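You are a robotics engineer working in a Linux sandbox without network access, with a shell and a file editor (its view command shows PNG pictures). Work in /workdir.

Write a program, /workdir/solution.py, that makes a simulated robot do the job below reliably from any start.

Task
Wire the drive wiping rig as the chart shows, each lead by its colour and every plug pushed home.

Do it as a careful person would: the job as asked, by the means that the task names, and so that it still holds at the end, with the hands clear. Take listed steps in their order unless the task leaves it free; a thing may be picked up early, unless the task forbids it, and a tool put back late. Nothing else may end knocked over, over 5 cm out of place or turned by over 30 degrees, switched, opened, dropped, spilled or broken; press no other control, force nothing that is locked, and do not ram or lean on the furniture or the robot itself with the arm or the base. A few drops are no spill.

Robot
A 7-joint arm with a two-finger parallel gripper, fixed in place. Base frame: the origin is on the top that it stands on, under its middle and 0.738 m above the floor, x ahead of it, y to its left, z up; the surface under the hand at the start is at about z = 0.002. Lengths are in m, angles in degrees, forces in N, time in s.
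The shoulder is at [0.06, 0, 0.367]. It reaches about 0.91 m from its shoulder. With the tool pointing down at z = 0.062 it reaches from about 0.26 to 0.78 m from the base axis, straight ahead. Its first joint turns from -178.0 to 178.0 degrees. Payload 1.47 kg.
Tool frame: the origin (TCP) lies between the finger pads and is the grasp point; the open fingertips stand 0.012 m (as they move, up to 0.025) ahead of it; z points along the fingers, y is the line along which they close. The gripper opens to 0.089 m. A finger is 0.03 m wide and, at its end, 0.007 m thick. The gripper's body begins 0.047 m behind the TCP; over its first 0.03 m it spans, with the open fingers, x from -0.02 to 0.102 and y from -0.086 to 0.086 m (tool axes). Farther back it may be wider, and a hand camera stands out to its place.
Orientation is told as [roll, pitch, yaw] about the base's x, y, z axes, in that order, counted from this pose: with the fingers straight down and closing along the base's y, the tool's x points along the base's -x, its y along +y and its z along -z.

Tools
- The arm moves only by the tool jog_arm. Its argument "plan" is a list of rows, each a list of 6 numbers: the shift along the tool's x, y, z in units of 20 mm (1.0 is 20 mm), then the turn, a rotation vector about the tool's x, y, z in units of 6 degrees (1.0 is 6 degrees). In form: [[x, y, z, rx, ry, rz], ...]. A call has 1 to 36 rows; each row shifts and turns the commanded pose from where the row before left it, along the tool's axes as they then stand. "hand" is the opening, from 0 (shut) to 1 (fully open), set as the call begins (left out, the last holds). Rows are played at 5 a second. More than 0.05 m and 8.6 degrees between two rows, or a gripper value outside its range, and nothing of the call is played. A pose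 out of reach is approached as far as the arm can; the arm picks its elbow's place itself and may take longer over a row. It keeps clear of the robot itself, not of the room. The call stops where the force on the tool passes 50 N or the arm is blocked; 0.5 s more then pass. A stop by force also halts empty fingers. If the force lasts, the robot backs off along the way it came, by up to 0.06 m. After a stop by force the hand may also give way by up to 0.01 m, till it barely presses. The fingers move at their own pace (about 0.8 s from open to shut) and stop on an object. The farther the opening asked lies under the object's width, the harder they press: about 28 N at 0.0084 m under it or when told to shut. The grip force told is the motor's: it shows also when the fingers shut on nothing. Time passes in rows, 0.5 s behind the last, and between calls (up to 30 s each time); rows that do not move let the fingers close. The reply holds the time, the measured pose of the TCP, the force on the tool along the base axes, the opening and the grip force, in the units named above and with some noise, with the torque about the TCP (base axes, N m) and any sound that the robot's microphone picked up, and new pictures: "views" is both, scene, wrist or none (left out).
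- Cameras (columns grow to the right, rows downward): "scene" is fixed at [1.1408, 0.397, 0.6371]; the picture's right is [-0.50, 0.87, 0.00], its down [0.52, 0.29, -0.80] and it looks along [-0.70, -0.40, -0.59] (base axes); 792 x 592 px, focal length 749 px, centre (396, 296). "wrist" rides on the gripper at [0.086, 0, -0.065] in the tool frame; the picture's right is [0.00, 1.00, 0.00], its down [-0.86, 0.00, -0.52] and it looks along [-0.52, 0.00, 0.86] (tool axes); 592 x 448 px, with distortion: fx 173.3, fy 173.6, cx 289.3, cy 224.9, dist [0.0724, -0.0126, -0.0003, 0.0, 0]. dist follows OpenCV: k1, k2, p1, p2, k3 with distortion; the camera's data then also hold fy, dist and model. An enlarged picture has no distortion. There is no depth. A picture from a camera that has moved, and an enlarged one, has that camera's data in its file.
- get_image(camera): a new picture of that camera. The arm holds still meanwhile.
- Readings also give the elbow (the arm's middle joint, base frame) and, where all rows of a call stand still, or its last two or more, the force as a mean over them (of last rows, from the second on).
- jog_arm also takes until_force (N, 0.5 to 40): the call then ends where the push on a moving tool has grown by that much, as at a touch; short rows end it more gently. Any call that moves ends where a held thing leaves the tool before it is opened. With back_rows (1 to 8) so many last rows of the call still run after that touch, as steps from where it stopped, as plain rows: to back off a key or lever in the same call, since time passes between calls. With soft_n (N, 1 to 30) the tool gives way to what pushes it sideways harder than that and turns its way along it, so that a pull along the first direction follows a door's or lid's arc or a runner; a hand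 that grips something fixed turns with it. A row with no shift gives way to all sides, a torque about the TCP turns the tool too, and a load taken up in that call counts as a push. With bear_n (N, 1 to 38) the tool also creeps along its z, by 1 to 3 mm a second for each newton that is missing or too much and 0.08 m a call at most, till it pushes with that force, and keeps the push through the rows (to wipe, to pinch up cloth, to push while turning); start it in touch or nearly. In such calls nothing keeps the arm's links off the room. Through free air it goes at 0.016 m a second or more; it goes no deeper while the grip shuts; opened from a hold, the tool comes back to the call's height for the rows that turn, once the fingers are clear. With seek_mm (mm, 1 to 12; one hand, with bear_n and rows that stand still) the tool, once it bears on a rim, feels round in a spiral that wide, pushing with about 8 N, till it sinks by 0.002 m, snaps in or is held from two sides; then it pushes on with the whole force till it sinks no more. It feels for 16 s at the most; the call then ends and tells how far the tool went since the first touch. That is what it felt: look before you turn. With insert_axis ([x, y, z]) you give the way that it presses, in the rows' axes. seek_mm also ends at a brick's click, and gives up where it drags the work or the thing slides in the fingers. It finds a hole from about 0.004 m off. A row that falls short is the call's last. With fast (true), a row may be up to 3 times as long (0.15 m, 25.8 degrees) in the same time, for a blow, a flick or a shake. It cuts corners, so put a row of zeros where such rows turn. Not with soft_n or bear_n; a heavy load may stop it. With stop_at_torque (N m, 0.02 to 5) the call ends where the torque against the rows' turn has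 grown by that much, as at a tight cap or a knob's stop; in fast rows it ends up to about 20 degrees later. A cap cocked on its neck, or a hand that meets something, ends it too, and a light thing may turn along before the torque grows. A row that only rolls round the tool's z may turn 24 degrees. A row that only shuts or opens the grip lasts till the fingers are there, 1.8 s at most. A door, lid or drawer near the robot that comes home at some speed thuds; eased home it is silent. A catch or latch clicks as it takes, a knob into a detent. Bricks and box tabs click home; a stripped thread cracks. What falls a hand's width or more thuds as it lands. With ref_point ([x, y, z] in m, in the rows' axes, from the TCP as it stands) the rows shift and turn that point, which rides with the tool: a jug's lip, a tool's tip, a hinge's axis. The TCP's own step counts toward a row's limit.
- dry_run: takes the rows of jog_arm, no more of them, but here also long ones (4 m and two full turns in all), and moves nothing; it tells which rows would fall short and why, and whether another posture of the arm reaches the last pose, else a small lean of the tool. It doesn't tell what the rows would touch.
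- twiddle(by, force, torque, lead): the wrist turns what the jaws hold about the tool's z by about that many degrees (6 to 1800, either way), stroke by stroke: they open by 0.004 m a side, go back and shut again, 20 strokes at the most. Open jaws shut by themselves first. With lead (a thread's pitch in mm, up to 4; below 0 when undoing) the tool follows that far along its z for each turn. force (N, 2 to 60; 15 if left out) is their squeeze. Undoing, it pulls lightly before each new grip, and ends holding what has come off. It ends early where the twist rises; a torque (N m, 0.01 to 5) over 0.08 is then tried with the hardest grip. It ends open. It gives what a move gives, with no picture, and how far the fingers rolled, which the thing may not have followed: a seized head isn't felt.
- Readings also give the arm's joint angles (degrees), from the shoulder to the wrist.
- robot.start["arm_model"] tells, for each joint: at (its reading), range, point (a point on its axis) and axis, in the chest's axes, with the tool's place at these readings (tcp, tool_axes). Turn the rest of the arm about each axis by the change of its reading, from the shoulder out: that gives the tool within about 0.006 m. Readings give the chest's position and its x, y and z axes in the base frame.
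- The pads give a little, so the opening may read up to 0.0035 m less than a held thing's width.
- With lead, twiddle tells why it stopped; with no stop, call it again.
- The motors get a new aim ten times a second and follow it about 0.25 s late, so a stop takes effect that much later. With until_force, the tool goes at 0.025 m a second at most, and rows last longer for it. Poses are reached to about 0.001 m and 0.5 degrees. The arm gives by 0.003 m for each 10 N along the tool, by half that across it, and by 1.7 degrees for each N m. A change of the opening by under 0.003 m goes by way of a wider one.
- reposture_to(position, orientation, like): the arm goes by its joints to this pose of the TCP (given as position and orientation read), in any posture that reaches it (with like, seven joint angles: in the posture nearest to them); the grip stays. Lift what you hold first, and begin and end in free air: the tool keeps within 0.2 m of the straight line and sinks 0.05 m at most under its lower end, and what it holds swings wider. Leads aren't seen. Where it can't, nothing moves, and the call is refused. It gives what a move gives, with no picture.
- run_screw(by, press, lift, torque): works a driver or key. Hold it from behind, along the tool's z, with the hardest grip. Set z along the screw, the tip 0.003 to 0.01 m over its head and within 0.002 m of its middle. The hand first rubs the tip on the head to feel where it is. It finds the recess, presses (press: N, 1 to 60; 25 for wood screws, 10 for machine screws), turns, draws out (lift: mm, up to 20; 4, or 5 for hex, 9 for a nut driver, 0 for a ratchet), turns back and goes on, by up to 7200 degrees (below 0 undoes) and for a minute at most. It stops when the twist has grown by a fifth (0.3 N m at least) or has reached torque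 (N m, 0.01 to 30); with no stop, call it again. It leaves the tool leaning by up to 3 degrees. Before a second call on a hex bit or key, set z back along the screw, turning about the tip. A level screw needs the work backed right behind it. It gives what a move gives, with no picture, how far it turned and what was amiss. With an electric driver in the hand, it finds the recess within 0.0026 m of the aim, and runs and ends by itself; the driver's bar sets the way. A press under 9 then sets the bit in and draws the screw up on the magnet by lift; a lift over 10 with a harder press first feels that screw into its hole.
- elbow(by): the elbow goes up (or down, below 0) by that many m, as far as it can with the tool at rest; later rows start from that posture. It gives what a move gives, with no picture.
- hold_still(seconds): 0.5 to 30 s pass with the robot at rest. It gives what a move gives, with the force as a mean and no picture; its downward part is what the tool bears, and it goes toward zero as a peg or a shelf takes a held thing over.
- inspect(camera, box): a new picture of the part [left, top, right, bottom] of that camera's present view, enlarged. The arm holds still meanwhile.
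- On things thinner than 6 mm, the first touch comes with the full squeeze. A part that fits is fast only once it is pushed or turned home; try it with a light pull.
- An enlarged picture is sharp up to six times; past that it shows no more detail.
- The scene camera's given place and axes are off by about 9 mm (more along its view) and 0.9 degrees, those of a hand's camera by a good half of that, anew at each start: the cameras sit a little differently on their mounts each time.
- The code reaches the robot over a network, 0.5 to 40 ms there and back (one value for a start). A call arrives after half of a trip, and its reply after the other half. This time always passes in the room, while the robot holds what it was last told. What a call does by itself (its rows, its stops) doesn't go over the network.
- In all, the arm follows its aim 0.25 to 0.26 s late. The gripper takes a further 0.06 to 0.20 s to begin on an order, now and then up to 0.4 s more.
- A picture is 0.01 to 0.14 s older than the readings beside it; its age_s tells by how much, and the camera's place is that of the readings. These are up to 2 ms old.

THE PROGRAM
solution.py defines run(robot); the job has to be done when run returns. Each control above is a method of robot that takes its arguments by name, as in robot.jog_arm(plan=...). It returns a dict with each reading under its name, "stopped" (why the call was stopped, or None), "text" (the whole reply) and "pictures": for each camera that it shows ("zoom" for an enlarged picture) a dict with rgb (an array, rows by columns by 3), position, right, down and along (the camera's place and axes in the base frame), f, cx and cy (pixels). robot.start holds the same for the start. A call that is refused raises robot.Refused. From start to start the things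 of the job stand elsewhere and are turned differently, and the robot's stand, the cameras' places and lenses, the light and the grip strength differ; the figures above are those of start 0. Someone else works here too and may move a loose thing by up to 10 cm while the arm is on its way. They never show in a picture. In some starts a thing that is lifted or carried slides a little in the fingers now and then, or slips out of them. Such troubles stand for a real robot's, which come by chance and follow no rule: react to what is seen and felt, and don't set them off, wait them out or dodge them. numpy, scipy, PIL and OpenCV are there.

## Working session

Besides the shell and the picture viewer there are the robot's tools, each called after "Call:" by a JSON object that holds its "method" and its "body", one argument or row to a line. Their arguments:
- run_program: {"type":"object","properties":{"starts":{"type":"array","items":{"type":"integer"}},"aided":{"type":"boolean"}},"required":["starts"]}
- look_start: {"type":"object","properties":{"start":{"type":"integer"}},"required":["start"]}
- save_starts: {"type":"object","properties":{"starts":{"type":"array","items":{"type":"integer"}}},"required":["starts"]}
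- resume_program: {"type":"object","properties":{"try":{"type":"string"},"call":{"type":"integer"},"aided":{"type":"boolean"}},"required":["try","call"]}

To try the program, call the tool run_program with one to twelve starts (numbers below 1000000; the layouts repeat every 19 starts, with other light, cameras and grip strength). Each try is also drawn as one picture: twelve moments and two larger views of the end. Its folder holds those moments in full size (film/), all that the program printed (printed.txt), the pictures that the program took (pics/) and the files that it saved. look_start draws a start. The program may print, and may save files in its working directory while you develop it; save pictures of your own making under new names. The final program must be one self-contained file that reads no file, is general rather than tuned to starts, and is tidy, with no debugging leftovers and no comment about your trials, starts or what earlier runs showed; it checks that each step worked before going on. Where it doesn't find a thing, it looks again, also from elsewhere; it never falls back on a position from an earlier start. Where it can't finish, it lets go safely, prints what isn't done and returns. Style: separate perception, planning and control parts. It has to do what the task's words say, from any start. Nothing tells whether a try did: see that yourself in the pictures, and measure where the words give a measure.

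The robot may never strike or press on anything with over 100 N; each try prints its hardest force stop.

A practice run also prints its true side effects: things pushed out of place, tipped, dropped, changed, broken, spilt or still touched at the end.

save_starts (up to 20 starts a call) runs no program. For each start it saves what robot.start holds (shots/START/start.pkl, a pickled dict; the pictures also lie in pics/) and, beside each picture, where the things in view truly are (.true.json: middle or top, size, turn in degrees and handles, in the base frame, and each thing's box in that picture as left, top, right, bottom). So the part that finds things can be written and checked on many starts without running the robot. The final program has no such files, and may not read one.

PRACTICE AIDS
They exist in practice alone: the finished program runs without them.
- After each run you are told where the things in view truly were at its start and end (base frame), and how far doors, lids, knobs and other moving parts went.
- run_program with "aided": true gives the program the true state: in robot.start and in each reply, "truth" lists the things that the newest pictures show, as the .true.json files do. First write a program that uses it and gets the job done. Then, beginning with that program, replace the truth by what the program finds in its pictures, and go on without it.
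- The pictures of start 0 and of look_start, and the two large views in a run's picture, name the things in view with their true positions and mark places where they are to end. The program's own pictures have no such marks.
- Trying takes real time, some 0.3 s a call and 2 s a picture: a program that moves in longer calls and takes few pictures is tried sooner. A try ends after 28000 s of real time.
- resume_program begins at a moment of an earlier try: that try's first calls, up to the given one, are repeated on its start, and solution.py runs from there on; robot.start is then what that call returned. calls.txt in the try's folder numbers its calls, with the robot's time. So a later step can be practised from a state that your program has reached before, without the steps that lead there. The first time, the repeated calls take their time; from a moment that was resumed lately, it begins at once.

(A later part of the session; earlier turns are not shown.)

```bash
cd /workdir && cat src/d_plan.py
```

```text
# ======================================================================================
# Planning
# ======================================================================================
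class Grip:
    """A tool pose and the opening with which the fingers come down to it.

    sink is how far the fingers reach below the top of what they take. A true grip holds a
    plug so that it can be pushed into a socket.
    """

    def __init__(self, position, axes, gap, sink=0.0, true=False):
        self.position, self.axes, self.gap, self.sink, self.true = position, axes, gap, sink, true
        self.fingertips = position + FINGER_END * axes[:, 2]

    def above(self, height=0.0):
        return self.position + height * UP, self.axes

    def following(self, before, after):
        """The same grip on a plug that has moved over the table."""
        swing = turn(UP, after.heading - before.heading)
        position = np.r_[after.place[:2], before.place[2]] + swing @ (self.position - before.place)
        return Grip(position, swing @ self.axes, self.gap, self.sink, self.true)


class Surroundings:
    """What lies round a loose plug, in that plug's axes."""

    def __init__(self, bench, plug):
        points, sights, colours, bulky = bench.clutter(plug.place, 0.09)
        x, y, _ = plug.local(points).T
        itself = (np.abs(x) < 0.024) & (np.abs(y) < plug.width / 2 + np.where(bulky, 0.005, 0.002))
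        tail = np.abs(y) < -0.003 - 0.35 * x
        glints = (np.abs(x) < 0.029) & (np.abs(y) < plug.width / 2)
        foreign = ~((colours == plug.colour) & (itself | tail)) & ~((colours == "white") & glints)
        self.on_table = plug.local(points[foreign])
        self.bodies = plug.local(points[foreign & bulky])
        # One view does not tell how high a cable hangs, so it counts all along the line of sight.
        self.overhead = np.vstack([plug.local(points[foreign & ~bulky] + rise * sights[foreign & ~bulky])
                                   for rise in (0.01, 0.02, 0.03)])


def count_within(points, middle, half_length, half_width):
    return int(np.all(np.abs(points[:, :2] - middle[:2]) < (half_length, half_width), axis=1).sum())


def arm_length(position, axes):
    """The distance from the shoulder to the wrist at this tool pose."""
    wrist = (position - 0.247 * axes[:, 2] - SHOULDER) @ axes
    return np.hypot(np.hypot(wrist[0], wrist[1]) - 0.076, wrist[2])


def spare_reach(position, axes):
    """How much farther the arm could stretch at this tool pose."""
    return ARM_STRETCHED - arm_length(position, axes)


def unfolded(position, axes):
    """This tool pose, moved out from the robot if the arm cannot fold up that far."""
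    outward = unit(np.arctan2(position[1], position[0] - SHOULDER[0]))
    while arm_length(position, axes) < ARM_FOLDED:
        position = position + 0.002 * outward
    return position, axes


def drawn_in(position, axes):
    """This tool pose, moved in towards the robot if the arm would be nearly stretched there."""
    inward = -unit(np.arctan2(position[1], position[0] - SHOULDER[0]))
    while spare_reach(position, axes) < 0.03:
        position = position + 0.002 * inward
    return position, axes


def wrist_angle(position, heading):
    """About the last joint's angle for a hand that points down, with the elbow straight up."""
    middle = np.radians(-50)
    return middle + wrap(np.pi + np.arctan2(position[1], position[0] - SHOULDER[0]) - heading - middle)


def hand_points(gap):
    """Points all over the hand in the tool's frame, at this opening."""
    half = gap / 2
    parts = [((-FINGER_HALF, FINGER_HALF), half + FINGER_THICK, (0.012, FINGER_END)),     # fingertips
             ((-FINGER_HALF, FINGER_HALF), half + 0.015, (-0.03, 0.012)),                 # fingers
             ((-0.012, 0.012), 0.062 + 0.27 * gap, (-0.085, -0.04)),                      # knuckles
             ((-0.025, 0.025), 0.056, (-0.08, -0.047)),                                   # body
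             ((-0.06, 0.045), 0.056, (-0.2, -0.08)),                                      # wrist
             ((0.03, 0.104), 0.022, (-0.1, -0.047))]                                      # camera
    return np.vstack([block(*(np.linspace(low, high, 2 + int((high - low) / 0.014))
                              for low, high in (x, (-y, y), z))) for x, y, z in parts])


def hand_is_clear(rig, position, axes, gap, margin=0.003):
    """Whether the hand keeps off the table, the boxes, seated plugs, the drives, the chart and the robot."""
    hand = hand_points(gap)
    points = position + hand @ axes.T
    local = rig.local(points)

    def inside(cloud, low, high, extra=0.0):
        return np.all((cloud > np.array(low) - margin - extra) & (cloud < np.array(high) + margin + extra),
                      axis=1).any()

    return not (points[hand[:, 2] < -0.035, 2].min() < rig.table_z + 0.03
                or inside(local, (-ROW_HALF, -BOX_DEPTH, 0), (ROW_HALF, 0, BOX_TOP))
                or inside(local, (-ROW_HALF, -BOX_DEPTH, 0), (ROW_HALF, -0.075, 0.115), 0.004)
                or inside(local, (-0.28, -0.4, 0), (0.28, -0.125, 0.28), 0.004)
                or any(inside(local, (s - 0.009, 0, 0), (s + 0.009, 0.05, rig.socket_z + PLUG_HEIGHT / 2))
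                       for s in SOCKET_S[list(rig.seated)])
                or inside(points, STAND_LOW, STAND_HIGH, 0.006)
                or np.linalg.norm(points[:, :2] - SHOULDER[:2], axis=1).min() < 0.09 + margin)


def can_reach(rig, grip, margin=0.0):
    angle = np.degrees(wrist_angle(grip.position, heading_of(grip.axes)))
    return (spare_reach(*grip.above()) > 0.008 + margin and arm_length(*grip.above(0.02)) > ARM_FOLDED + margin
            and -190 < angle < 105
            and all(hand_is_clear(rig, *grip.above(height), grip.gap, 0.003 + margin) for height in (0, 0.04)))


def body_grip(plug, floor, play=0.005, shift=0.0, back=0, side=0, reverse=False):
    """A grip astride a plug with the fingers' lowest corner just above a floor; None if it would not hold.

    play is the room beside each finger; shift moves the fingers towards the tip.
    """
    axes = tool_axes(plug.heading + np.pi * reverse, back, side)
    gap = plug.width + 2 * play
    pitch, roll = np.abs(axes[2, :2])
    lowest = max(floor, plug.place[2] - PLUG_HEIGHT / 2 - 0.001) + 0.0015
    rise = lowest + FINGER_HALF * pitch + (gap / 2 + FINGER_THICK) * roll - plug.place[2]
    left = unit(plug.heading + np.pi / 2)
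    ends = plug.place + (shift - 0.004) * unit(plug.heading) + rise * (UP - left * axes[2, 1] / (left @ axes[:, 1]))
    depth = PLUG_HEIGHT / 2 - rise - (plug.width / 2 + 0.002) * roll + 0.007 * pitch
    if depth < 0.0045:
        return None
    true = depth > 0.0078 and not reverse and shift == 0 and 0 <= back <= 14 and abs(side) <= 8
    return Grip(ends - FINGER_END * axes[:, 2], axes, gap, plug.corners()[:, 2].max() - lowest, true)


def plan_plug_grip(rig, plug, around=None):
    """The most upright true grip on a plug, else one that will do to move it, else None."""
    styles = [(0.0, back, side, reverse) for back in (0, 7, -10, 14, -20, 20, -30)
              for side in (0, -4, 4, -8, 8, -14, 14) for reverse in (False, True)]
    styles += [(shift, 0, 0, reverse) for shift in (-0.008, -0.017, 0.012, 0.024) for reverse in (False, True)]
    styles.sort(key=lambda style: 1000 * abs(style[0]) + abs(style[1]) + 2 * abs(style[2]) + style[3])
    makeshift = None
    for style in styles:
        floor, play = rig.table_z, 0.005
        fingers = (np.array([style[0] - 0.004, 0.0]), FINGER_HALF + 0.002)
        if around and count_within(around.on_table, *fingers, plug.width / 2 + 0.0135) > 5:
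            floor, play = rig.table_z + CABLE_WIDTH, 0.0025
            if count_within(around.bodies, *fingers, plug.width / 2 + 0.0095) > 5:
                continue
        grip = body_grip(plug, floor, play, *style)
        if grip and (grip.true or not makeshift) and can_reach(rig, grip):
            if grip.true:
                return grip
            makeshift = grip
    return makeshift


def plan_sweep(rig, plug, grip, around):
    """If cables hang over a plug: the offset at which the shut fingers can come down to sweep them aside."""
    middle = plug.local(grip.fingertips)
    if count_within(around.overhead, middle, FINGER_HALF + 0.002, grip.gap / 2 + FINGER_THICK + 0.001) <= 8:
        return None
    offsets = block(np.arange(-0.04, 0.041, 0.004), np.arange(-0.03, 0.031, 0.002), [0.0])
    costs = [0.001 * count_within(around.overhead, middle + offset, FINGER_HALF + 0.002, FINGER_THICK + 0.0025)
             + 3 * abs(offset[0]) + abs(offset[1]) for offset in offsets]
    for offset in offsets[np.argsort(costs)] @ turn(UP, plug.heading).T:
        if hand_is_clear(rig, grip.position + offset + grip.sink * UP, grip.axes, 0.0):
            return offset
    return None


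def plan_way_out(rig, plug, grip, around, sweep):
    """If something is over or close before a plug's tip: the tool pose to draw it back to before lifting it."""
    tip = plug.place + PLUG_HALF * plug.axes[:, 0]
    s, d, _ = rig.local(tip)
    # Cables behind the place where the fingers came down stay behind them.
    entry = plug.local(grip.fingertips if sweep is None else grip.fingertips + sweep)[0]
    x, y, _ = around.overhead.T
    if any(np.linalg.norm(seated.place - tip) < 0.06 for seated in rig.seated.values()):
        way = max(0.09 - rig.local(plug.place)[1], 0.02) * rig.out
    elif ((x > entry) & (x < 0.03) & (np.abs(y) < plug.width / 2 + 0.005)).sum() > 8:
        way = -0.035 * unit(plug.heading)
    elif abs(s) < ROW_HALF + 0.02 and d < 0.02:
        way = (0.035 - d) * rig.out
    else:
        return None
    end = Grip(grip.position + way + 0.004 * UP, grip.axes, plug.width)
    return end.above() if can_reach(rig, end, -0.002) else None


def room_map(bench, colour):
    """For each cell, the distance to the nearest other lead."""
    others = cv2.morphologyEx(np.uint8(bench.others(colour)), cv2.MORPH_OPEN, disc(1))
    return cv2.distanceTransform(1 - others, cv2.DIST_L2, 3) / 1000


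def awkwardness(bench, room, plug):
    """0 for a place where a plug lies free and is easy to take, more the worse it is."""
    rig = bench.rig
    d = rig.local(plug.place)[1]
    grip = body_grip(plug, rig.table_z)
    cost = 12 * max(0.0, 0.032 - room[bench.cells(plug.place)])
    cost += 10 * max(0.0, 0.085 - d) + 20 * max(0.0, d - 0.24)
    cost += 6 * max(0.0, 0.03 - spare_reach(*grip.above())) + 0.3 * (not can_reach(rig, grip, 0.012))
    return cost + sum(20 * max(0.0, np.linalg.norm(anchor - plug.place) - 0.28) for anchor in rig.anchors(plug.colour))


def plan_lay_down(bench, plug, grip):
    """The grip in which to lay a held plug down again, near by and where it is easy to take."""
    rig, room = bench.rig, room_map(bench, plug.colour)
    options = []
    for place in rig.corners(np.arange(-0.28, 0.29, 0.02), np.arange(0.07, 0.24, 0.02), [plug.place[2]]):
        for slant in np.radians((0, -25, 25)):
            swing = wrap(rig.heading + slant - plug.heading)
            effort = np.linalg.norm(place - plug.place) + 0.02 * abs(swing) + 0.03 * abs(slant)
            options.append((effort, plug.at(place, turn(UP, swing) @ plug.axes)))
    best = (np.inf, grip)
    for effort, laid in sorted(options, key=lambda option: option[0]):
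        if effort >= best[0]:
            break
        cost = effort + awkwardness(bench, room, laid)
        if cost < best[0] and can_reach(rig, grip.following(plug, laid)):
            best = (cost, grip.following(plug, laid))
    return best[1]


def cable_grip(bench, colour, place, towards, shunned):
    """A pinch on a piece of cable near a place, best astride the bearing towards; None if it isn't free."""
    found = bench.cable_at(colour, place)
    if found is None:
        return None
    middle, bearing = found
    points, _, colours, bulky = bench.clutter(middle, 0.04)
    x, y, _ = np.abs((points - middle) @ turn(UP, bearing)).T
    if ((x < 0.017) & (y < 0.015) & ((colours != colour) | bulky | (y > 0.0065))).sum() > 5:
        return None
    if bench.rig.local(middle)[1] > 0.29 or any(np.linalg.norm((middle - spot)[:2]) < 0.02 for spot in shunned):
        return None
    if np.cos(bearing - towards) < 0:
        bearing += np.pi
    for back in (0, 10, -10):
        for heading in (bearing, bearing + np.pi):
            axes = tool_axes(heading, back)
            ends = np.r_[middle[:2], bench.rig.table_z + FINGER_HALF * abs(axes[2, 0])]
            grip = Grip(ends - FINGER_END * axes[:, 2], axes, 0.014)
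            if can_reach(bench.rig, grip):
                return grip
    return None


def plan_tow(bench, plug, shunned):
    """A pinch on a plug's cable and the pull that draws the plug to a better place; or None."""
    rig, room = bench.rig, room_map(bench, plug.colour)
    best, tried = (np.inf, None), 0
    for length, place in bench.follow(plug.colour, plug.place):
        to_plug = plug.place - place
        towards = np.arctan2(to_plug[1], to_plug[0])
        grip = cable_grip(bench, plug.colour, place, towards, shunned) if length > 0.025 else None
        if grip is None:
            continue
        for way in np.radians(np.arange(0, 360, 20)):
            for pull in (0.05, 0.08, 0.11, 0.15, 0.2, 0.25):
                end = place + pull * unit(way)
                trail = plug.place - end
                heading = np.arctan2(trail[1], trail[0])
                lag = 0.6 * length + 0.4 * np.linalg.norm(to_plug)
                if np.linalg.norm(trail) - lag < 0.035 or not 0.09 < rig.local(end)[1] < 0.29:
                    continue
                if any(np.linalg.norm(anchor - end) > 0.38 - length for anchor in rig.anchors(plug.colour)):
                    continue
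                crowded = room[bench.cells(np.linspace(place, end, 20))] < 0.015
                cost = pull * (1 + 3 * crowded.mean()) + 0.5 * length + 0.06 * abs(wrap(heading - rig.heading))
                if cost < best[0]:
                    cost += awkwardness(bench, room, plug.at(end + lag * unit(heading), turn(UP, heading)))
                if cost < best[0] and can_reach(rig, Grip(grip.position + end - place, grip.axes, grip.gap)):
                    best = (cost, (grip, end - place))
        tried += 1
        if tried >= 6 and best[1] is not None:
            break
    return best[1]


def seat(rig, index, colour, proud=0.0, skew=0.0):
    """A plug in a socket, standing out of its home position by proud and turned aside by skew."""
    return Plug(colour, SOCKET_KIND[index], rig.socket(index) - (PLUG_HALF + proud) * unit(rig.heading + skew),
                turn(UP, rig.heading + skew))


def proudness(rig, plug):
    """How far a plug at a socket stands out of its home position."""
    return rig.local(plug.place)[1] - PLUG_HALF


def sits_square(rig, plug):
    """Whether a plug in a socket sits straight and close to the face."""
    return proudness(rig, plug) < 0.001 and abs(wrap(plug.heading - rig.heading)) < np.radians(6)


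def between_fingers(plug, pose):
    """A gripped plug's pose in the tool's frame; the fingers centre it and set it square."""
    local = plug.carried(pose, IN_TOOL)
    pitch = np.arctan2(local.axes[2, 0], -local.axes[0, 0])
    return plug.at(local.place * [1, 0, 1], TOOL_DOWN @ turn([0, 1, 0], pitch))


def fit_to_insert(held):
    """Whether a plug sits deep enough in the fingers, and stands out far enough in front of them."""
    fingers = (block((-FINGER_HALF, FINGER_HALF), (0,), (-0.005, FINGER_END)) - held.place) @ held.axes
    ends = fingers[fingers[:, 2].argsort()[:2]]
    return (0.002 < fingers[:, 0].max() < PLUG_HALF - 0.0005 and ends[:, 2].mean() < 0.003
            and -held.axes[2, 2] > np.cos(np.radians(22)))


def insertion_pose(rig, index, held, proud):
    """The tool pose that puts a plug (held: its pose in the tool's frame) in line with a socket.

    A round plug may roll, which lets the hand lean to a socket at the end of its reach.
    """
    home = seat(rig, index, held.colour)
    for roll in (0, 3, 6, 9, 12, 16, 20) if held.kind == "power" else (0,):
        axes = home.axes @ turn([1, 0, 0], np.radians(roll)) @ held.axes.T
        position = home.place - axes @ held.place
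        if spare_reach(position, axes) > 0.025:
            break
    return position + proud * rig.out, axes


def choose_plug(bench, chart, setbacks):
    """The loose plug to deal with next and its socket, or None if the map shows none.

    A lead that is begun is finished first. A lead waits while a loose one lies on it, which
    it would drag along, and a socket waits while a loose plug lies close in front of it.
    """
    rig, pairs, options = bench.rig, [], []
    for colour in sorted(set(chart)):
        empty = [i for i, name in enumerate(chart) if name == colour and i not in rig.seated]
        plugs = bench.plugs(colour, SOCKET_KIND[empty[0]])[:len(empty)] if empty else []
        pairs += zip(sorted(plugs, key=lambda plug: rig.local(plug.place)[0]), empty)
    for plug, index in pairs:
        grip = plan_plug_grip(rig, plug)
        cost = 0.15 * setbacks[index] - 0.2 * bool(rig.anchors(plug.colour)) + 0.02 * (not (grip and grip.true))
        cost += 0.3 * np.ptp(SOCKET_S[np.array(chart) == plug.colour])
        cost += 0.25 * any(bench.crosses(upper, plug.colour)
                           for upper in {other.colour for other, _ in pairs} - {plug.colour})
        for other, _ in pairs:
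            s, d, _ = rig.local(other.place)
            if other is not plug:
                cost += 0.6 * np.clip((0.05 - abs(s - SOCKET_S[index])) / 0.02, 0, 1) * np.clip((0.1 - d) / 0.05, 0, 1)
                cost += 0.1 * np.linalg.norm(other.place - rig.socket(index)) * (other.colour == plug.colour)
        options.append((cost, plug, index))
    print('  costs', [(o[1].colour[0], o[2], round(o[0], 2)) for o in options]) #DEV
    return min(options, key=lambda option: option[0])[1:] if options else None


def plan_path(rig, start, goal, gap, height):
    """Tool poses that lead up, across at a safe height and down to a goal, the way round that the wrist allows."""
    headings = [heading_of(axes) for _, axes in (start, goal)]
    swing = wrap(headings[1] - headings[0])
    wrist = wrist_angle(start[0], headings[0]) - wrist_angle(goal[0], headings[1])
    swing += 2 * np.pi * round((wrist - swing) / (2 * np.pi))
    leans = [turn(UP, -heading) @ axes for heading, (_, axes) in zip(headings, (start, goal))]
    tilt = Rotation.from_matrix(leans[0].T @ leans[1]).as_rotvec()
    for level in (height, max(height, 0.13), max(height, 0.16)):
        first, last = (np.r_[position[:2], max(position[2], level)] for position, _ in (start, goal))
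        across = [unfolded(first + share * (last - first),
                           turn(UP, headings[0] + share * swing) @ leans[0] @ turn(tilt, share))
                  for share in np.linspace(0, 1, 2 + int(max(np.linalg.norm(last - first) / 0.075, abs(swing) / 0.4)))]
        across[1:-1] = [drawn_in(*pose) for pose in across[1:-1]]
        if all(hand_is_clear(rig, *pose, gap) for pose in across):
            break
    return across + [goal]
```

```bash
cd /workdir && cat src/e_arm.py src/f_job.py
```

```text
# ======================================================================================
# Control
# ======================================================================================
class Setback(Exception):
    """A step did not work; the robot lets go, looks again and goes on from what it sees."""


class Arm:
    """The robot's controls in terms of (position, axes) poses in the base frame."""

    def __init__(self, robot):
        self.robot = robot
        self.mount = np.zeros(7)
        self.lens = robot.start["pictures"]["wrist"]
        self.shut = False
        self.heard_pop = False
        self._note(robot.start)
        self.aim = self.pose
        given = View(self.lens)
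        self.camera_place = self.axes.T @ (given.position - self.position)
        self.camera_axes = self.axes.T @ given.axes

    @property
    def pose(self):
        return self.position, self.axes

    def _note(self, reply):
        self.position = np.array(reply["position"])
        self.axes = Rotation.from_euler("xyz", reply["orientation"], degrees=True).as_matrix() @ TOOL_DOWN
        self.force = np.array(reply.get("mean force", reply["contact_force"]))
        self.gap = reply["finger_gap"]
        self.stopped = reply["stopped"]
        self.joints = reply["joint angles"]
        self.heard = self._listen(reply)

    def _listen(self, reply):
        heard = str(reply.get("heard") or "")
        self.heard_pop |= "pop" in heard
        return heard

    @property
    def holding(self):
        return self.shut and self.gap > 0.0012

    @property
    def contorted(self):
        """Whether the elbow has swung far out or the wrist has flipped over."""
        return abs(self.joints[2]) > 45 or abs(self.joints[4]) > 60 or self.joints[5] < 0

    def move(self, *poses, step=0.04, rest=0, gap=None, **options):
        """Go straight through the poses, then rest for some rows; tells whether nothing stopped the arm."""
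        rows = []
        position, axes = self.aim
        for goal, goal_axes in poses:
            twist = Rotation.from_matrix(axes.T @ goal_axes).as_rotvec()
            count = int(np.ceil(max(np.linalg.norm(goal - position) / step,
                                    np.linalg.norm(twist) / np.radians(8)) - 1e-4))
            for _ in range(count):
                rows.append(np.r_[axes.T @ (goal - position) / 0.02, np.degrees(twist) / 6] / count)
                axes = axes @ Rotation.from_rotvec(twist / count).as_matrix()
            position = np.array(goal, float)
        rows += [np.zeros(6)] * max(rest, not rows)
        if gap is not None:
            options["hand"] = float(np.clip(gap / WIDE_OPEN, 0, 1))
            self.shut = gap == 0
        heard = ""
        for first in range(0, len(rows), 36):
            self._note(self.robot.jog_arm(plan=np.array(rows[first:first + 36]).tolist(), **options))
            heard += self.heard
            if self.stopped:
                break
        self.heard = heard
        self._track(position, axes)
        return not self.stopped

    def _track(self, position, axes):
        """Keep count of the commanded pose, from which the next rows start."""
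        if self.stopped:
            share = 1.0
        elif np.linalg.norm(self.force) > 2.5:
            share = 0.0
        else:
            share = 0.4 if np.linalg.norm(self.position - position) < 0.003 else 1.0
        twist = Rotation.from_matrix(axes.T @ self.axes).as_rotvec()
        self.aim = (position + share * (self.position - position),
                    axes @ Rotation.from_rotvec(share * twist).as_matrix())

    def shift(self, by, **options):
        return self.move((self.aim[0] + by, self.aim[1]), **options)

    def is_at(self, pose, within):
        twist = Rotation.from_matrix(self.axes.T @ pose[1]).magnitude()
        return np.linalg.norm(self.position - pose[0]) < within and twist < 20 * within

    def settle(self, pose, within=0.001):
        """Go to a near pose and correct what is left of the error."""
        for _ in range(3):
            if not self.move(pose, step=0.012, rest=1) or self.is_at(pose, within):
                break
        if self.stopped or not self.is_at(pose, 0.004):
            raise Setback("the hand did not get to its place")

    def take_posture(self, position, axes):
        """Reach a pose in free air with the elbow up and the wrist well inside its range; tells if it did."""
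        angles = Rotation.from_matrix(axes @ TOOL_DOWN).as_euler("xyz", degrees=True)
        bearing = np.degrees(np.arctan2(position[1], position[0] - SHOULDER[0]))
        like = [bearing, 0, 0, 120, 0, 60, np.degrees(wrist_angle(position, heading_of(axes)))]
        try:
            self._note(self.robot.reposture_to(position=position.tolist(), orientation=angles.tolist(),
                                               like=[float(angle) for angle in like]))
        except self.robot.Refused:
            print('REFUSED') #DEV
            return False
        self.aim = self.pose
        return not self.stopped

    def camera_at(self, place, axes):
        """The tool pose with these axes that puts the hand camera at a place."""
        return place - axes @ self.camera_place, axes

    def look(self, points):
        """An enlarged picture from the hand that holds these points."""
        right, down, along = (self.axes @ self.camera_axes).T
        place = self.position + self.axes @ self.camera_place
        now = View(dict(self.lens, position=place, right=right, down=down, along=along), self.mount)
        size = np.array(now.rgb.shape[1::-1])
        pixels = now.project(points)
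        low = np.clip(pixels.min(axis=0), 0, size - 40)
        high = np.clip(pixels.max(axis=0), low + 40, size)
        reply = self.robot.inspect(camera="wrist", box=[int(value) for value in (*low, *high)])
        self._listen(reply)
        fingers = [self.position + block((-0.016, 0.016), (side * self.gap / 2, side * (self.gap / 2 + 0.018)),
                                         (-0.035, FINGER_END)) @ self.axes.T for side in (-1, 1)]
        return View(dict(reply["pictures"]["zoom"], position=place), self.mount, fingers)


CARRY_HEIGHT = 0.088
MOST_STEPS = 60
MOST_SETBACKS = 9


class Job:
    """The steps of the wiring, each checked before the next one."""

    def __init__(self, robot):
        self.robot = robot
        self.arm = Arm(robot)
        self.rig = None
        self.chart = None
        self.setbacks = [0] * len(SOCKET_S)
        self.grasp_tries = dict.fromkeys(COLOURS, 0)
        self.failed_pinches = []
        self.reseated = set()

    def travel(self, goal, height=CARRY_HEIGHT, **options):
        arm = self.arm
        path = plan_path(self.rig, arm.aim, goal, max(arm.gap, options.get("gap") or 0), height)
        if not arm.move(*path, rest=1, **options) or not arm.is_at(goal, 0.008):
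            raise Setback("the hand was stopped on its way")

    def rise(self, height=CARRY_HEIGHT):
        """Lift the hand off whatever it stands astride, and on to a height."""
        position, axes = self.arm.aim
        if position[2] < height - 0.005:
            self.arm.move((position + 0.02 * UP, axes), unfolded(np.r_[position[:2], height], axes), step=0.025)

    def straighten_up(self):
        """Bring the hand high over the mat, facing the row, with the arm in its best posture."""
        arm, rig = self.arm, self.rig
        for s, height in ((-0.05, 0.36), (0.05, 0.36), (0.0, 0.45)):
            over = rig.point(s, 0.15, height)
            self.rise(0.2)
            arm.move((over, arm.aim[1]))
            if arm.take_posture(over, tool_axes(rig.heading)):
                break

    # ---- getting to know the rig ------------------------------------------------------
    def overviews(self):
        """Pictures of the bench: first those at hand, then new ones with the arm swung elsewhere."""
        arm = self.arm
        yield from (View(self.robot.start["pictures"][camera]) for camera in ("scene", "wrist"))
        for bearing in np.radians((0, -45, 45)):
            self.rise(0.4)
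            arm.move((0.42 * unit(bearing) + 0.45 * UP, arm.aim[1]))
            for camera in ("scene", "wrist"):
                yield View(self.robot.get_image(camera=camera)["pictures"][camera])

    def get_ready(self):
        """Find the rig and read its chart, from one overview after the other; tells whether that worked."""
        for overview in self.overviews():
            try:
                self.calibrate(self.find_row(overview))
                self.study_chart()
                return True
            except Setback as setback:
                print(f"Looking again, as {setback}.")
        return False

    def find_row(self, overview):
        """Find the boxes and turn the hand camera to their sockets. Gives that view."""
        arm = self.arm
        rough = self.rig = find_rig(overview)
        if rough is None:
            raise Setback("the docks are not to be seen")
        arm.mount = np.zeros(7)
        self.rise(0.36)
        self.straighten_up()
        arm.move(arm.camera_at(rough.point(0, 0.23, 0.18), tool_axes(rough.heading, 32)), rest=2, gap=WIDE_OPEN)
        view = arm.look(rough.corners((-0.29, 0.29), (0.0,), (0, 0.07)))
        self.rig = match_row(view, rough)
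        if self.rig is None:
            raise Setback("the sockets are not to be seen")
        return view

    def calibrate(self, first_view):
        """Fit the row's place and the camera's mount to the sockets as seen from several sides."""
        arm, sightings = self.arm, []

        def sight(view, reach):
            pixels = [(index, spot_socket(view, self.rig, index, reach)) for index in range(len(SOCKET_S))]
            sightings.extend((view.picture, index, pixel) for index, pixel in pixels if pixel is not None)
            self.rig, arm.mount, miss = adjust(sightings, self.rig, arm.mount)
            print('cal', len(sightings), (self.rig.params * 1000).round(1), (arm.mount * 1000).round(1), round(miss, 2)) #DEV
            return miss

        miss = sight(first_view, 0.005)
        for s, swing, back, side in ((0.13, 20, 20, 15), (0.05, -25, 25, 0), (-0.14, -20, 15, -12), (-0.05, 25, 5, 0)):
            axes = tool_axes(self.rig.heading + np.radians(swing), back, side)
            place = self.rig.point(s, 0, SOCKET_Z) - 0.2 * axes @ arm.camera_axes[:, 2]
            arm.move(arm.camera_at(place, axes), rest=2)
            miss = sight(arm.look(self.rig.corners((s - 0.11, s + 0.11), (0,), (0.02, 0.055))), 0.008)
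        if len(sightings) < 14 or miss > 0.7:
            raise Setback("the sightings of the sockets do not agree")
        self.travel((self.rig.point(0, 0.05, 0.065), tool_axes(self.rig.heading)))
        if sight(arm.look(self.rig.corners((-0.05, 0.05), (0,), (0.02, 0.055))), 0.004) > 0.7:
            raise Setback("the close look at the sockets does not agree")

    def study_chart(self):
        """Read which colour goes where."""
        for s, d, back in ((0, 0.2, 55), (-0.06, 0.26, 60), (0.06, 0.16, 50), (0, 0.12, 55)):
            self.travel(self.arm.camera_at(self.rig.point(s, d, 0.22), tool_axes(self.rig.heading, back)), height=0.16)
            self.chart = read_chart(self.arm.look(self.rig.corners((-0.33, 0.33), (-0.27,), (0.1, 0.27))), self.rig)
            if self.chart:
                return
        raise Setback("the chart cannot be read")

    # ---- looking at the leads ---------------------------------------------------------
    def survey(self, stations):
        """A new map of the leads, from above these (s, d) places."""
        rig, arm = self.rig, self.arm
        bench = Bench(rig)
        if arm.contorted:
            self.straighten_up()
        for s, d in sorted(stations, key=lambda station: abs(station[0] - rig.local(arm.position)[0])):
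            self.travel(arm.camera_at(rig.point(s, d, 0.3), tool_axes(rig.heading)), step=0.048, gap=0.03)
            bench.add(arm.look(rig.corners((s - 0.25, s + 0.25), (d - 0.3, d + 0.1), (0,))))
        return bench

    def search(self):
        """Look for a loose plug, from other places too if need be. Gives the map, the plug and its socket."""
        usual, others = ((-0.14, 0.22), (0.16, 0.22)), (((-0.17, 0.3), (0.2, 0.3)), ((0.0, 0.3),))
        for stations in (usual, *others):
            bench = self.survey(stations)
            choice = choose_plug(bench, self.chart, self.setbacks)
            dev_bench(bench, choice) #DEV
            if choice:
                return (bench, *choice)
        return bench, None, min(self.empty_sockets(), key=self.setbacks.__getitem__)

    def empty_sockets(self):
        return [index for index in range(len(SOCKET_S)) if index not in self.rig.seated]

    def sight_plug(self, bench, plug):
        """Measure a loose plug from above it, and map its surroundings anew."""
        view = self.arm.look(plug.corners(0.04))
        bench.add(view)
        fits = [fit_lying_plug(plug, view, self.rig.table_z)]
        if fits[0][1] < 0.9:
            fits += [fit_lying_plug(other, view, self.rig.table_z) for other in bench.plugs(plug.colour, plug.kind)
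                     if np.linalg.norm(other.place - plug.place) < 0.03]
        fitted, agreed = max(fits, key=lambda fit: fit[1])
        dev_plug('sight', fitted, agreed) #DEV
        if agreed < 0.5 or not bench.has(fitted):
            raise Setback(f"the {plug.colour} plug is not where it was seen")
        return fitted

    def sight_held(self, held):
        """See whether the plug has slid between the fingers. Gives its pose in the tool's frame."""
        arm = self.arm
        if abs(arm.gap - held.width) > 0.004:
            raise Setback(f"the {held.colour} plug has slipped")
        expected = held.carried(IN_TOOL, arm.pose)
        view = arm.look(expected.corners(0.012))
        fitted, agreed = fit_plug(expected, [view], (0.003, 0.001, 0.003, 0.005, 0.05, 0.01))
        dev_plug('expected', expected, 0); dev_plug('held', fitted, agreed) #DEV
        if agreed < 0.85 or np.abs(fitted.corners() - expected.corners()).max() < 0.0025:
            return held
        return between_fingers(fitted, arm.pose)

    def sight_seats(self):
        """Look at the sockets from close by. Gives the plugs of the right colour that are seen in them."""
        arm, rig, found = self.arm, self.rig, {}
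        if arm.contorted:
            self.straighten_up()
        groups = [(0, 1, 2), (3, 4, 5, 6), (7, 8, 9)][::1 if rig.local(arm.position)[0] < 0 else -1]
        for group in groups:
            places = SOCKET_S[list(group)]
            self.travel((rig.point(places.mean(), 0, 0.115), tool_axes(rig.heading)), gap=WIDE_OPEN)
            view = arm.look(rig.corners((places.min() - 0.02, places.max() + 0.02), (-0.01, 0.055), (0.03, 0.045)))
            for index in group:
                fits = [fit_plug(seat(rig, index, self.chart[index], proud, skew), [view],
                                 (0.01, 0.002, 0.0005, 0.1, 0.03, 0.1), reach=0.004)
                        for proud, skew in ((0, 0), (0.006, 0), (0.002, -0.22), (0.002, 0.22))]
                plug, agreed = max(fits, key=lambda fit: fit[1])
                dev_plug(f'seat {index} proud {(rig.local(plug.place)[1] - PLUG_HALF) * 1000:.1f}', plug, agreed) #DEV
                if agreed > 0.5:
                    found[index] = plug
                elif index in rig.seated and len(group) > 1:
                    groups.append((index,))
        return found

    # ---- handling ---------------------------------------------------------------------
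    def come_down(self, plug, grip, sweep):
        """Bring the open fingers to just above a plug, sweeping aside the cables that hang over it."""
        arm = self.arm
        over = grip.above(grip.sink + 0.002)
        if sweep is None:
            return self.travel(over, step=0.03, gap=grip.gap)
        print('sweep', (plug.local(plug.place + sweep) * 1000).round()) #DEV
        self.travel(unfolded(over[0] + sweep + 0.035 * UP, grip.axes), gap=0.0)
        if not arm.move((over[0] + sweep, grip.axes), over, step=0.004, until_force=5):
            raise Setback(f"the cables over the {plug.colour} plug do not give way")
        arm.move(rest=2, gap=grip.gap)

    def grasp(self, plug, grip):
        """Lower the fingers beside a plug and shut them on it."""
        arm = self.arm
        arm.settle(grip.above(grip.sink + 0.002))
        if not arm.move(*map(grip.above, (0.004, 0.002, 0.001, 0.0)), step=0.004, until_force=5):
            arm.shift(0.001 * UP)
            if arm.position[2] > grip.position[2] + grip.sink - 0.004:
                raise Setback(f"something lies under the fingers beside the {plug.colour} plug")
        arm.move(rest=3, gap=0.0)
        if arm.gap < 0.011:
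            raise Setback(f"the fingers missed the {plug.colour} plug")

    def pick_up(self, bench, plug):
        """Take a loose plug. Gives the plug as it lay and the grip on it, or None if there is no grip."""
        arm, rig = self.arm, self.rig
        grip = plan_plug_grip(rig, plug)
        if grip is None:
            return None
        self.travel(unfolded(*grip.above(0.075)), gap=grip.gap)
        plug = self.sight_plug(bench, plug)
        around = Surroundings(bench, plug)
        grip = plan_plug_grip(rig, plug, around)
        if grip is None:
            return None
        sweep = plan_sweep(rig, plug, grip, around)
        self.come_down(plug, grip, sweep)
        now, agreed = fit_lying_plug(plug, arm.look(plug.corners(0.012)), rig.table_z)
        dev_plug('sight', now, agreed) #DEV
        grip = grip.following(plug, now)
        if agreed < 0.5 or not hand_is_clear(rig, *grip.above(), grip.gap, margin=0.0):
            raise Setback(f"the {plug.colour} plug has moved")
        self.grasp(now, grip)
        grip = Grip(*arm.pose, grip.gap, grip.sink, grip.true and abs(arm.gap - plug.width) < 0.0015)
        print('grip', grip.true, round(arm.gap * 1000, 1)) #DEV
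        way_out = plan_way_out(rig, now, grip, around, sweep)
        if way_out is not None and not arm.move(grip.above(0.003), way_out, step=0.003, until_force=3.5):
            if not arm.holding or rig.local(arm.position)[1] < 0.075:
                raise Setback(f"the {plug.colour} plug is caught or has slipped")
        return now, grip

    def carry(self, goal, colour):
        """Move a held plug, feeling for a taut cable if the other end is plugged in."""
        self.travel(goal, step=0.025, **({"until_force": 7} if self.rig.anchors(colour) else {}))

    def lay_down(self, release, colour):
        """Carry a held plug to a release pose, set it down there and lift the open hand off."""
        self.carry(release.above(0.015), colour)
        self.arm.move(*map(release.above, (0.004, 0.002, 0.001)), step=0.004, until_force=4)
        self.let_go(release.gap)

    def let_go(self, gap):
        arm = self.arm
        arm.move(rest=2, gap=max(gap, arm.gap + 0.005))
        self.rise()

    def tow(self, bench, plug):
        """Draw a plug that is hidden, hemmed in or out of reach to a better place by its cable."""
        arm = self.arm
        plan = plan_tow(bench, plug, self.failed_pinches)
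        if plan is None:
            self.failed_pinches.clear()
            raise Setback(f"no way to get hold of the {plug.colour} lead")
        rough, pull = plan
        print('tow', (self.rig.local(rough.position) * 1000).round(), (pull * 1000).round()) #DEV
        self.failed_pinches.append(rough.fingertips)
        self.travel(unfolded(*rough.above(0.075)), gap=rough.gap)
        bench.add(arm.look(rough.fingertips + block((-0.06, 0.06), (-0.06, 0.06), (0,))))
        spots = rough.fingertips + block(np.linspace(-0.03, 0.03, 7), np.linspace(-0.03, 0.03, 7), [PLUG_HEIGHT / 2])
        grips = (cable_grip(bench, plug.colour, spot, heading_of(rough.axes), ())
                 for spot in sorted(spots, key=lambda spot: np.linalg.norm(spot - rough.fingertips)))
        grip = next(filter(None, grips), None)
        if grip is None:
            raise Setback(f"the {plug.colour} cable does not lie free where it was seen")
        self.travel(grip.above(0.018))
        if arm.move(grip.above(0.003), step=0.003, until_force=4):
            arm.move(grip.above(-0.001), step=0.0006, until_force=2.5)
        arm.move(rest=3, gap=0.0)
        if not arm.holding:
            raise Setback(f"the fingers missed the {plug.colour} cable")
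        arm.shift(0.008 * UP)
        if not arm.shift(pull, step=0.004, until_force=4):
            if arm.holding:
                # Pushing the cable the other way unhooks a plug that has caught behind another lead.
                arm.move((grip.position + 0.008 * UP + 0.035 * unit(plug.heading), grip.axes),
                         step=0.004, until_force=4)
            raise Setback(f"the {plug.colour} cable is caught or has slipped")
        self.let_go(grip.gap)
        self.failed_pinches.clear()

    def push_home(self, index, held):
        """Feel for the socket and push the held plug in; if it snaps, let go of it. Tells whether it did."""
        arm, rig = self.arm, self.rig
        tip = held.place + (PLUG_HALF + TIP_LENGTH) * held.axes[:, 0]
        arm.move(rest=3, bear_n=17, seek_mm=5, insert_axis=(arm.axes.T @ -rig.out).tolist(), ref_point=tip.tolist())
        arm.aim = arm.pose
        proud = proudness(rig, held.carried(IN_TOOL, arm.pose))
        dev_plug('pushed', held.carried(IN_TOOL, arm.pose), proud * 1000) #DEV
        if "snap" not in arm.heard and arm.holding and proud < 0.0028:
            arm.shift(-0.035 * rig.out, step=0.002, until_force=24)
            arm.aim = arm.pose
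        if "snap" not in arm.heard:
            print('NO SNAP') #DEV
            return False
        rig.seated[index] = seat(rig, index, held.colour)
        self.let_go(held.width + 0.008)
        return True

    def insert(self, index, held):
        """Push the plug that is held in front of its socket home; tells whether that worked."""
        arm, rig = self.arm, self.rig
        for _ in range(2):
            held = self.sight_held(held)
            if not fit_to_insert(held):
                print('UNFIT') #DEV
                return False
            arm.settle(insertion_pose(rig, index, held, TIP_LENGTH + 0.003), 0.0008)
            if self.push_home(index, held):
                return True
            self.back_out(index, held)
        return False

    def back_out(self, index, held):
        self.arm.shift(0.02 * self.rig.out, step=0.004)
        self.arm.settle(insertion_pose(self.rig, index, held, TIP_LENGTH + 0.012), 0.002)

    def wire(self, bench, plug, index):
        """One step towards getting a loose plug into its socket; after two failed grasps it is towed first."""
        rig, colour = self.rig, self.chart[index]
        self.grasp_tries[colour] += 1
        taken = self.pick_up(bench, plug) if plug and self.grasp_tries[colour] <= 2 else None
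        self.grasp_tries[colour] = 0
        if taken is None:
            plug = plug or bench.loose_end(colour, SOCKET_KIND[index])
            if plug is None:
                raise Setback(f"the {colour} lead is not to be seen")
            return self.tow(bench, plug)
        plug, grip = taken
        held = between_fingers(plug, grip.above())
        if grip.true:
            position, axes = insertion_pose(rig, index, held, 0.06)
            self.carry((np.r_[position[:2], CARRY_HEIGHT], axes), plug.colour)
            self.carry(insertion_pose(rig, index, held, TIP_LENGTH + 0.012), plug.colour)
        if not (grip.true and self.insert(index, held)):
            self.lay_down(plan_lay_down(bench, plug, grip), plug.colour)

    def reseat(self, index, plug):
        """Draw a plug that sits badly out of its socket, and push it in anew."""
        arm, rig = self.arm, self.rig
        print(f"The {plug.colour} plug in socket {index + 1} is seated anew.")
        self.reseated.add(index)
        self.setbacks[index] += 1
        grip = body_grip(plug, rig.table_z, play=0.003)
        self.travel(grip.above(grip.sink + 0.002), gap=grip.gap)
        self.grasp(plug, grip)
        held = between_fingers(plug, arm.pose)
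        rig.seated.pop(index, None)
        self.back_out(index, held)
        if not self.insert(index, held):
            raise Setback(f"the {plug.colour} plug did not snap in")

    def check_seats(self):
        """Look which plugs are home in their sockets, and seat anew those that stand proud or askew."""
        rig, found = self.rig, self.sight_seats()
        self.arm.heard_pop = False
        for index in list(rig.seated):
            if index not in found or proudness(rig, found[index]) > 0.002:
                del rig.seated[index]
        for index, plug in found.items():
            sound = index in rig.seated and (sits_square(rig, plug) or index in self.reseated)
            if not sound and self.setbacks[index] < MOST_SETBACKS:
                self.reseat(index, plug)

    def recover(self):
        """After a setback: set down whatever is still held, and lift the hand clear."""
        arm, rig = self.arm, self.rig
        if arm.holding:
            arm.shift(max(0.1 - rig.local(arm.position)[1], 0.0) * rig.out, step=0.005, until_force=14)
            arm.shift((rig.table_z + FINGER_END + 0.003 - arm.position[2]) * UP, step=0.002, until_force=4)
        if arm.shut:
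            self.let_go(0.0)
        self.rise()

    def wire_all(self):
        """Work until every plug is seen to be home, or nothing more can be done."""
        doubtful = False
        for _ in range(MOST_STEPS):
            index = None
            try:
                if doubtful or self.arm.heard_pop or not self.empty_sockets():
                    doubtful = False
                    self.check_seats()
                    if not self.empty_sockets() and not self.arm.heard_pop:
                        break
                    continue
                if all(self.setbacks[empty] >= MOST_SETBACKS for empty in self.empty_sockets()):
                    break
                bench, plug, index = self.search()
                doubtful = plug is None
                self.wire(bench, plug, index)
            except Setback as setback:
                print(f"Setback: {setback}.")
                doubtful |= self.rig.local(self.arm.position)[1] < 0.04
                self.recover()
            if index is not None and index not in self.rig.seated:
                self.setbacks[index] += 1
            if sum(self.setbacks) > 24: break #DEV

    def finish(self):
        """Take the open hand clear of the work."""
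        if self.rig is not None:
            self.recover()
            self.rise(0.2)
            self.arm.move((self.rig.point(-0.05, 0.15, 0.28), self.arm.aim[1]), gap=WIDE_OPEN)

    def report(self):
        if self.chart is None:
            print("Not done: no lead is plugged in, as the rig or its chart could not be made out.")
        elif not self.empty_sockets():
            print("All ten plugs are home.")
        else:
            for index in self.empty_sockets():
                print(f"Not done: socket {index + 1} from the blue dock's end lacks its {self.chart[index]} plug.")


def run(robot):
    job = Job(robot)
    try:
        if job.get_ready():
            NOTES.update(rig=job.rig.params, mount=job.arm.mount, camera_place=job.arm.camera_place) #DEV
            job.wire_all()
    except robot.Refused as refusal:
        print(f"The robot refused a step: {refusal}")
    job.finish()
    job.report()
```

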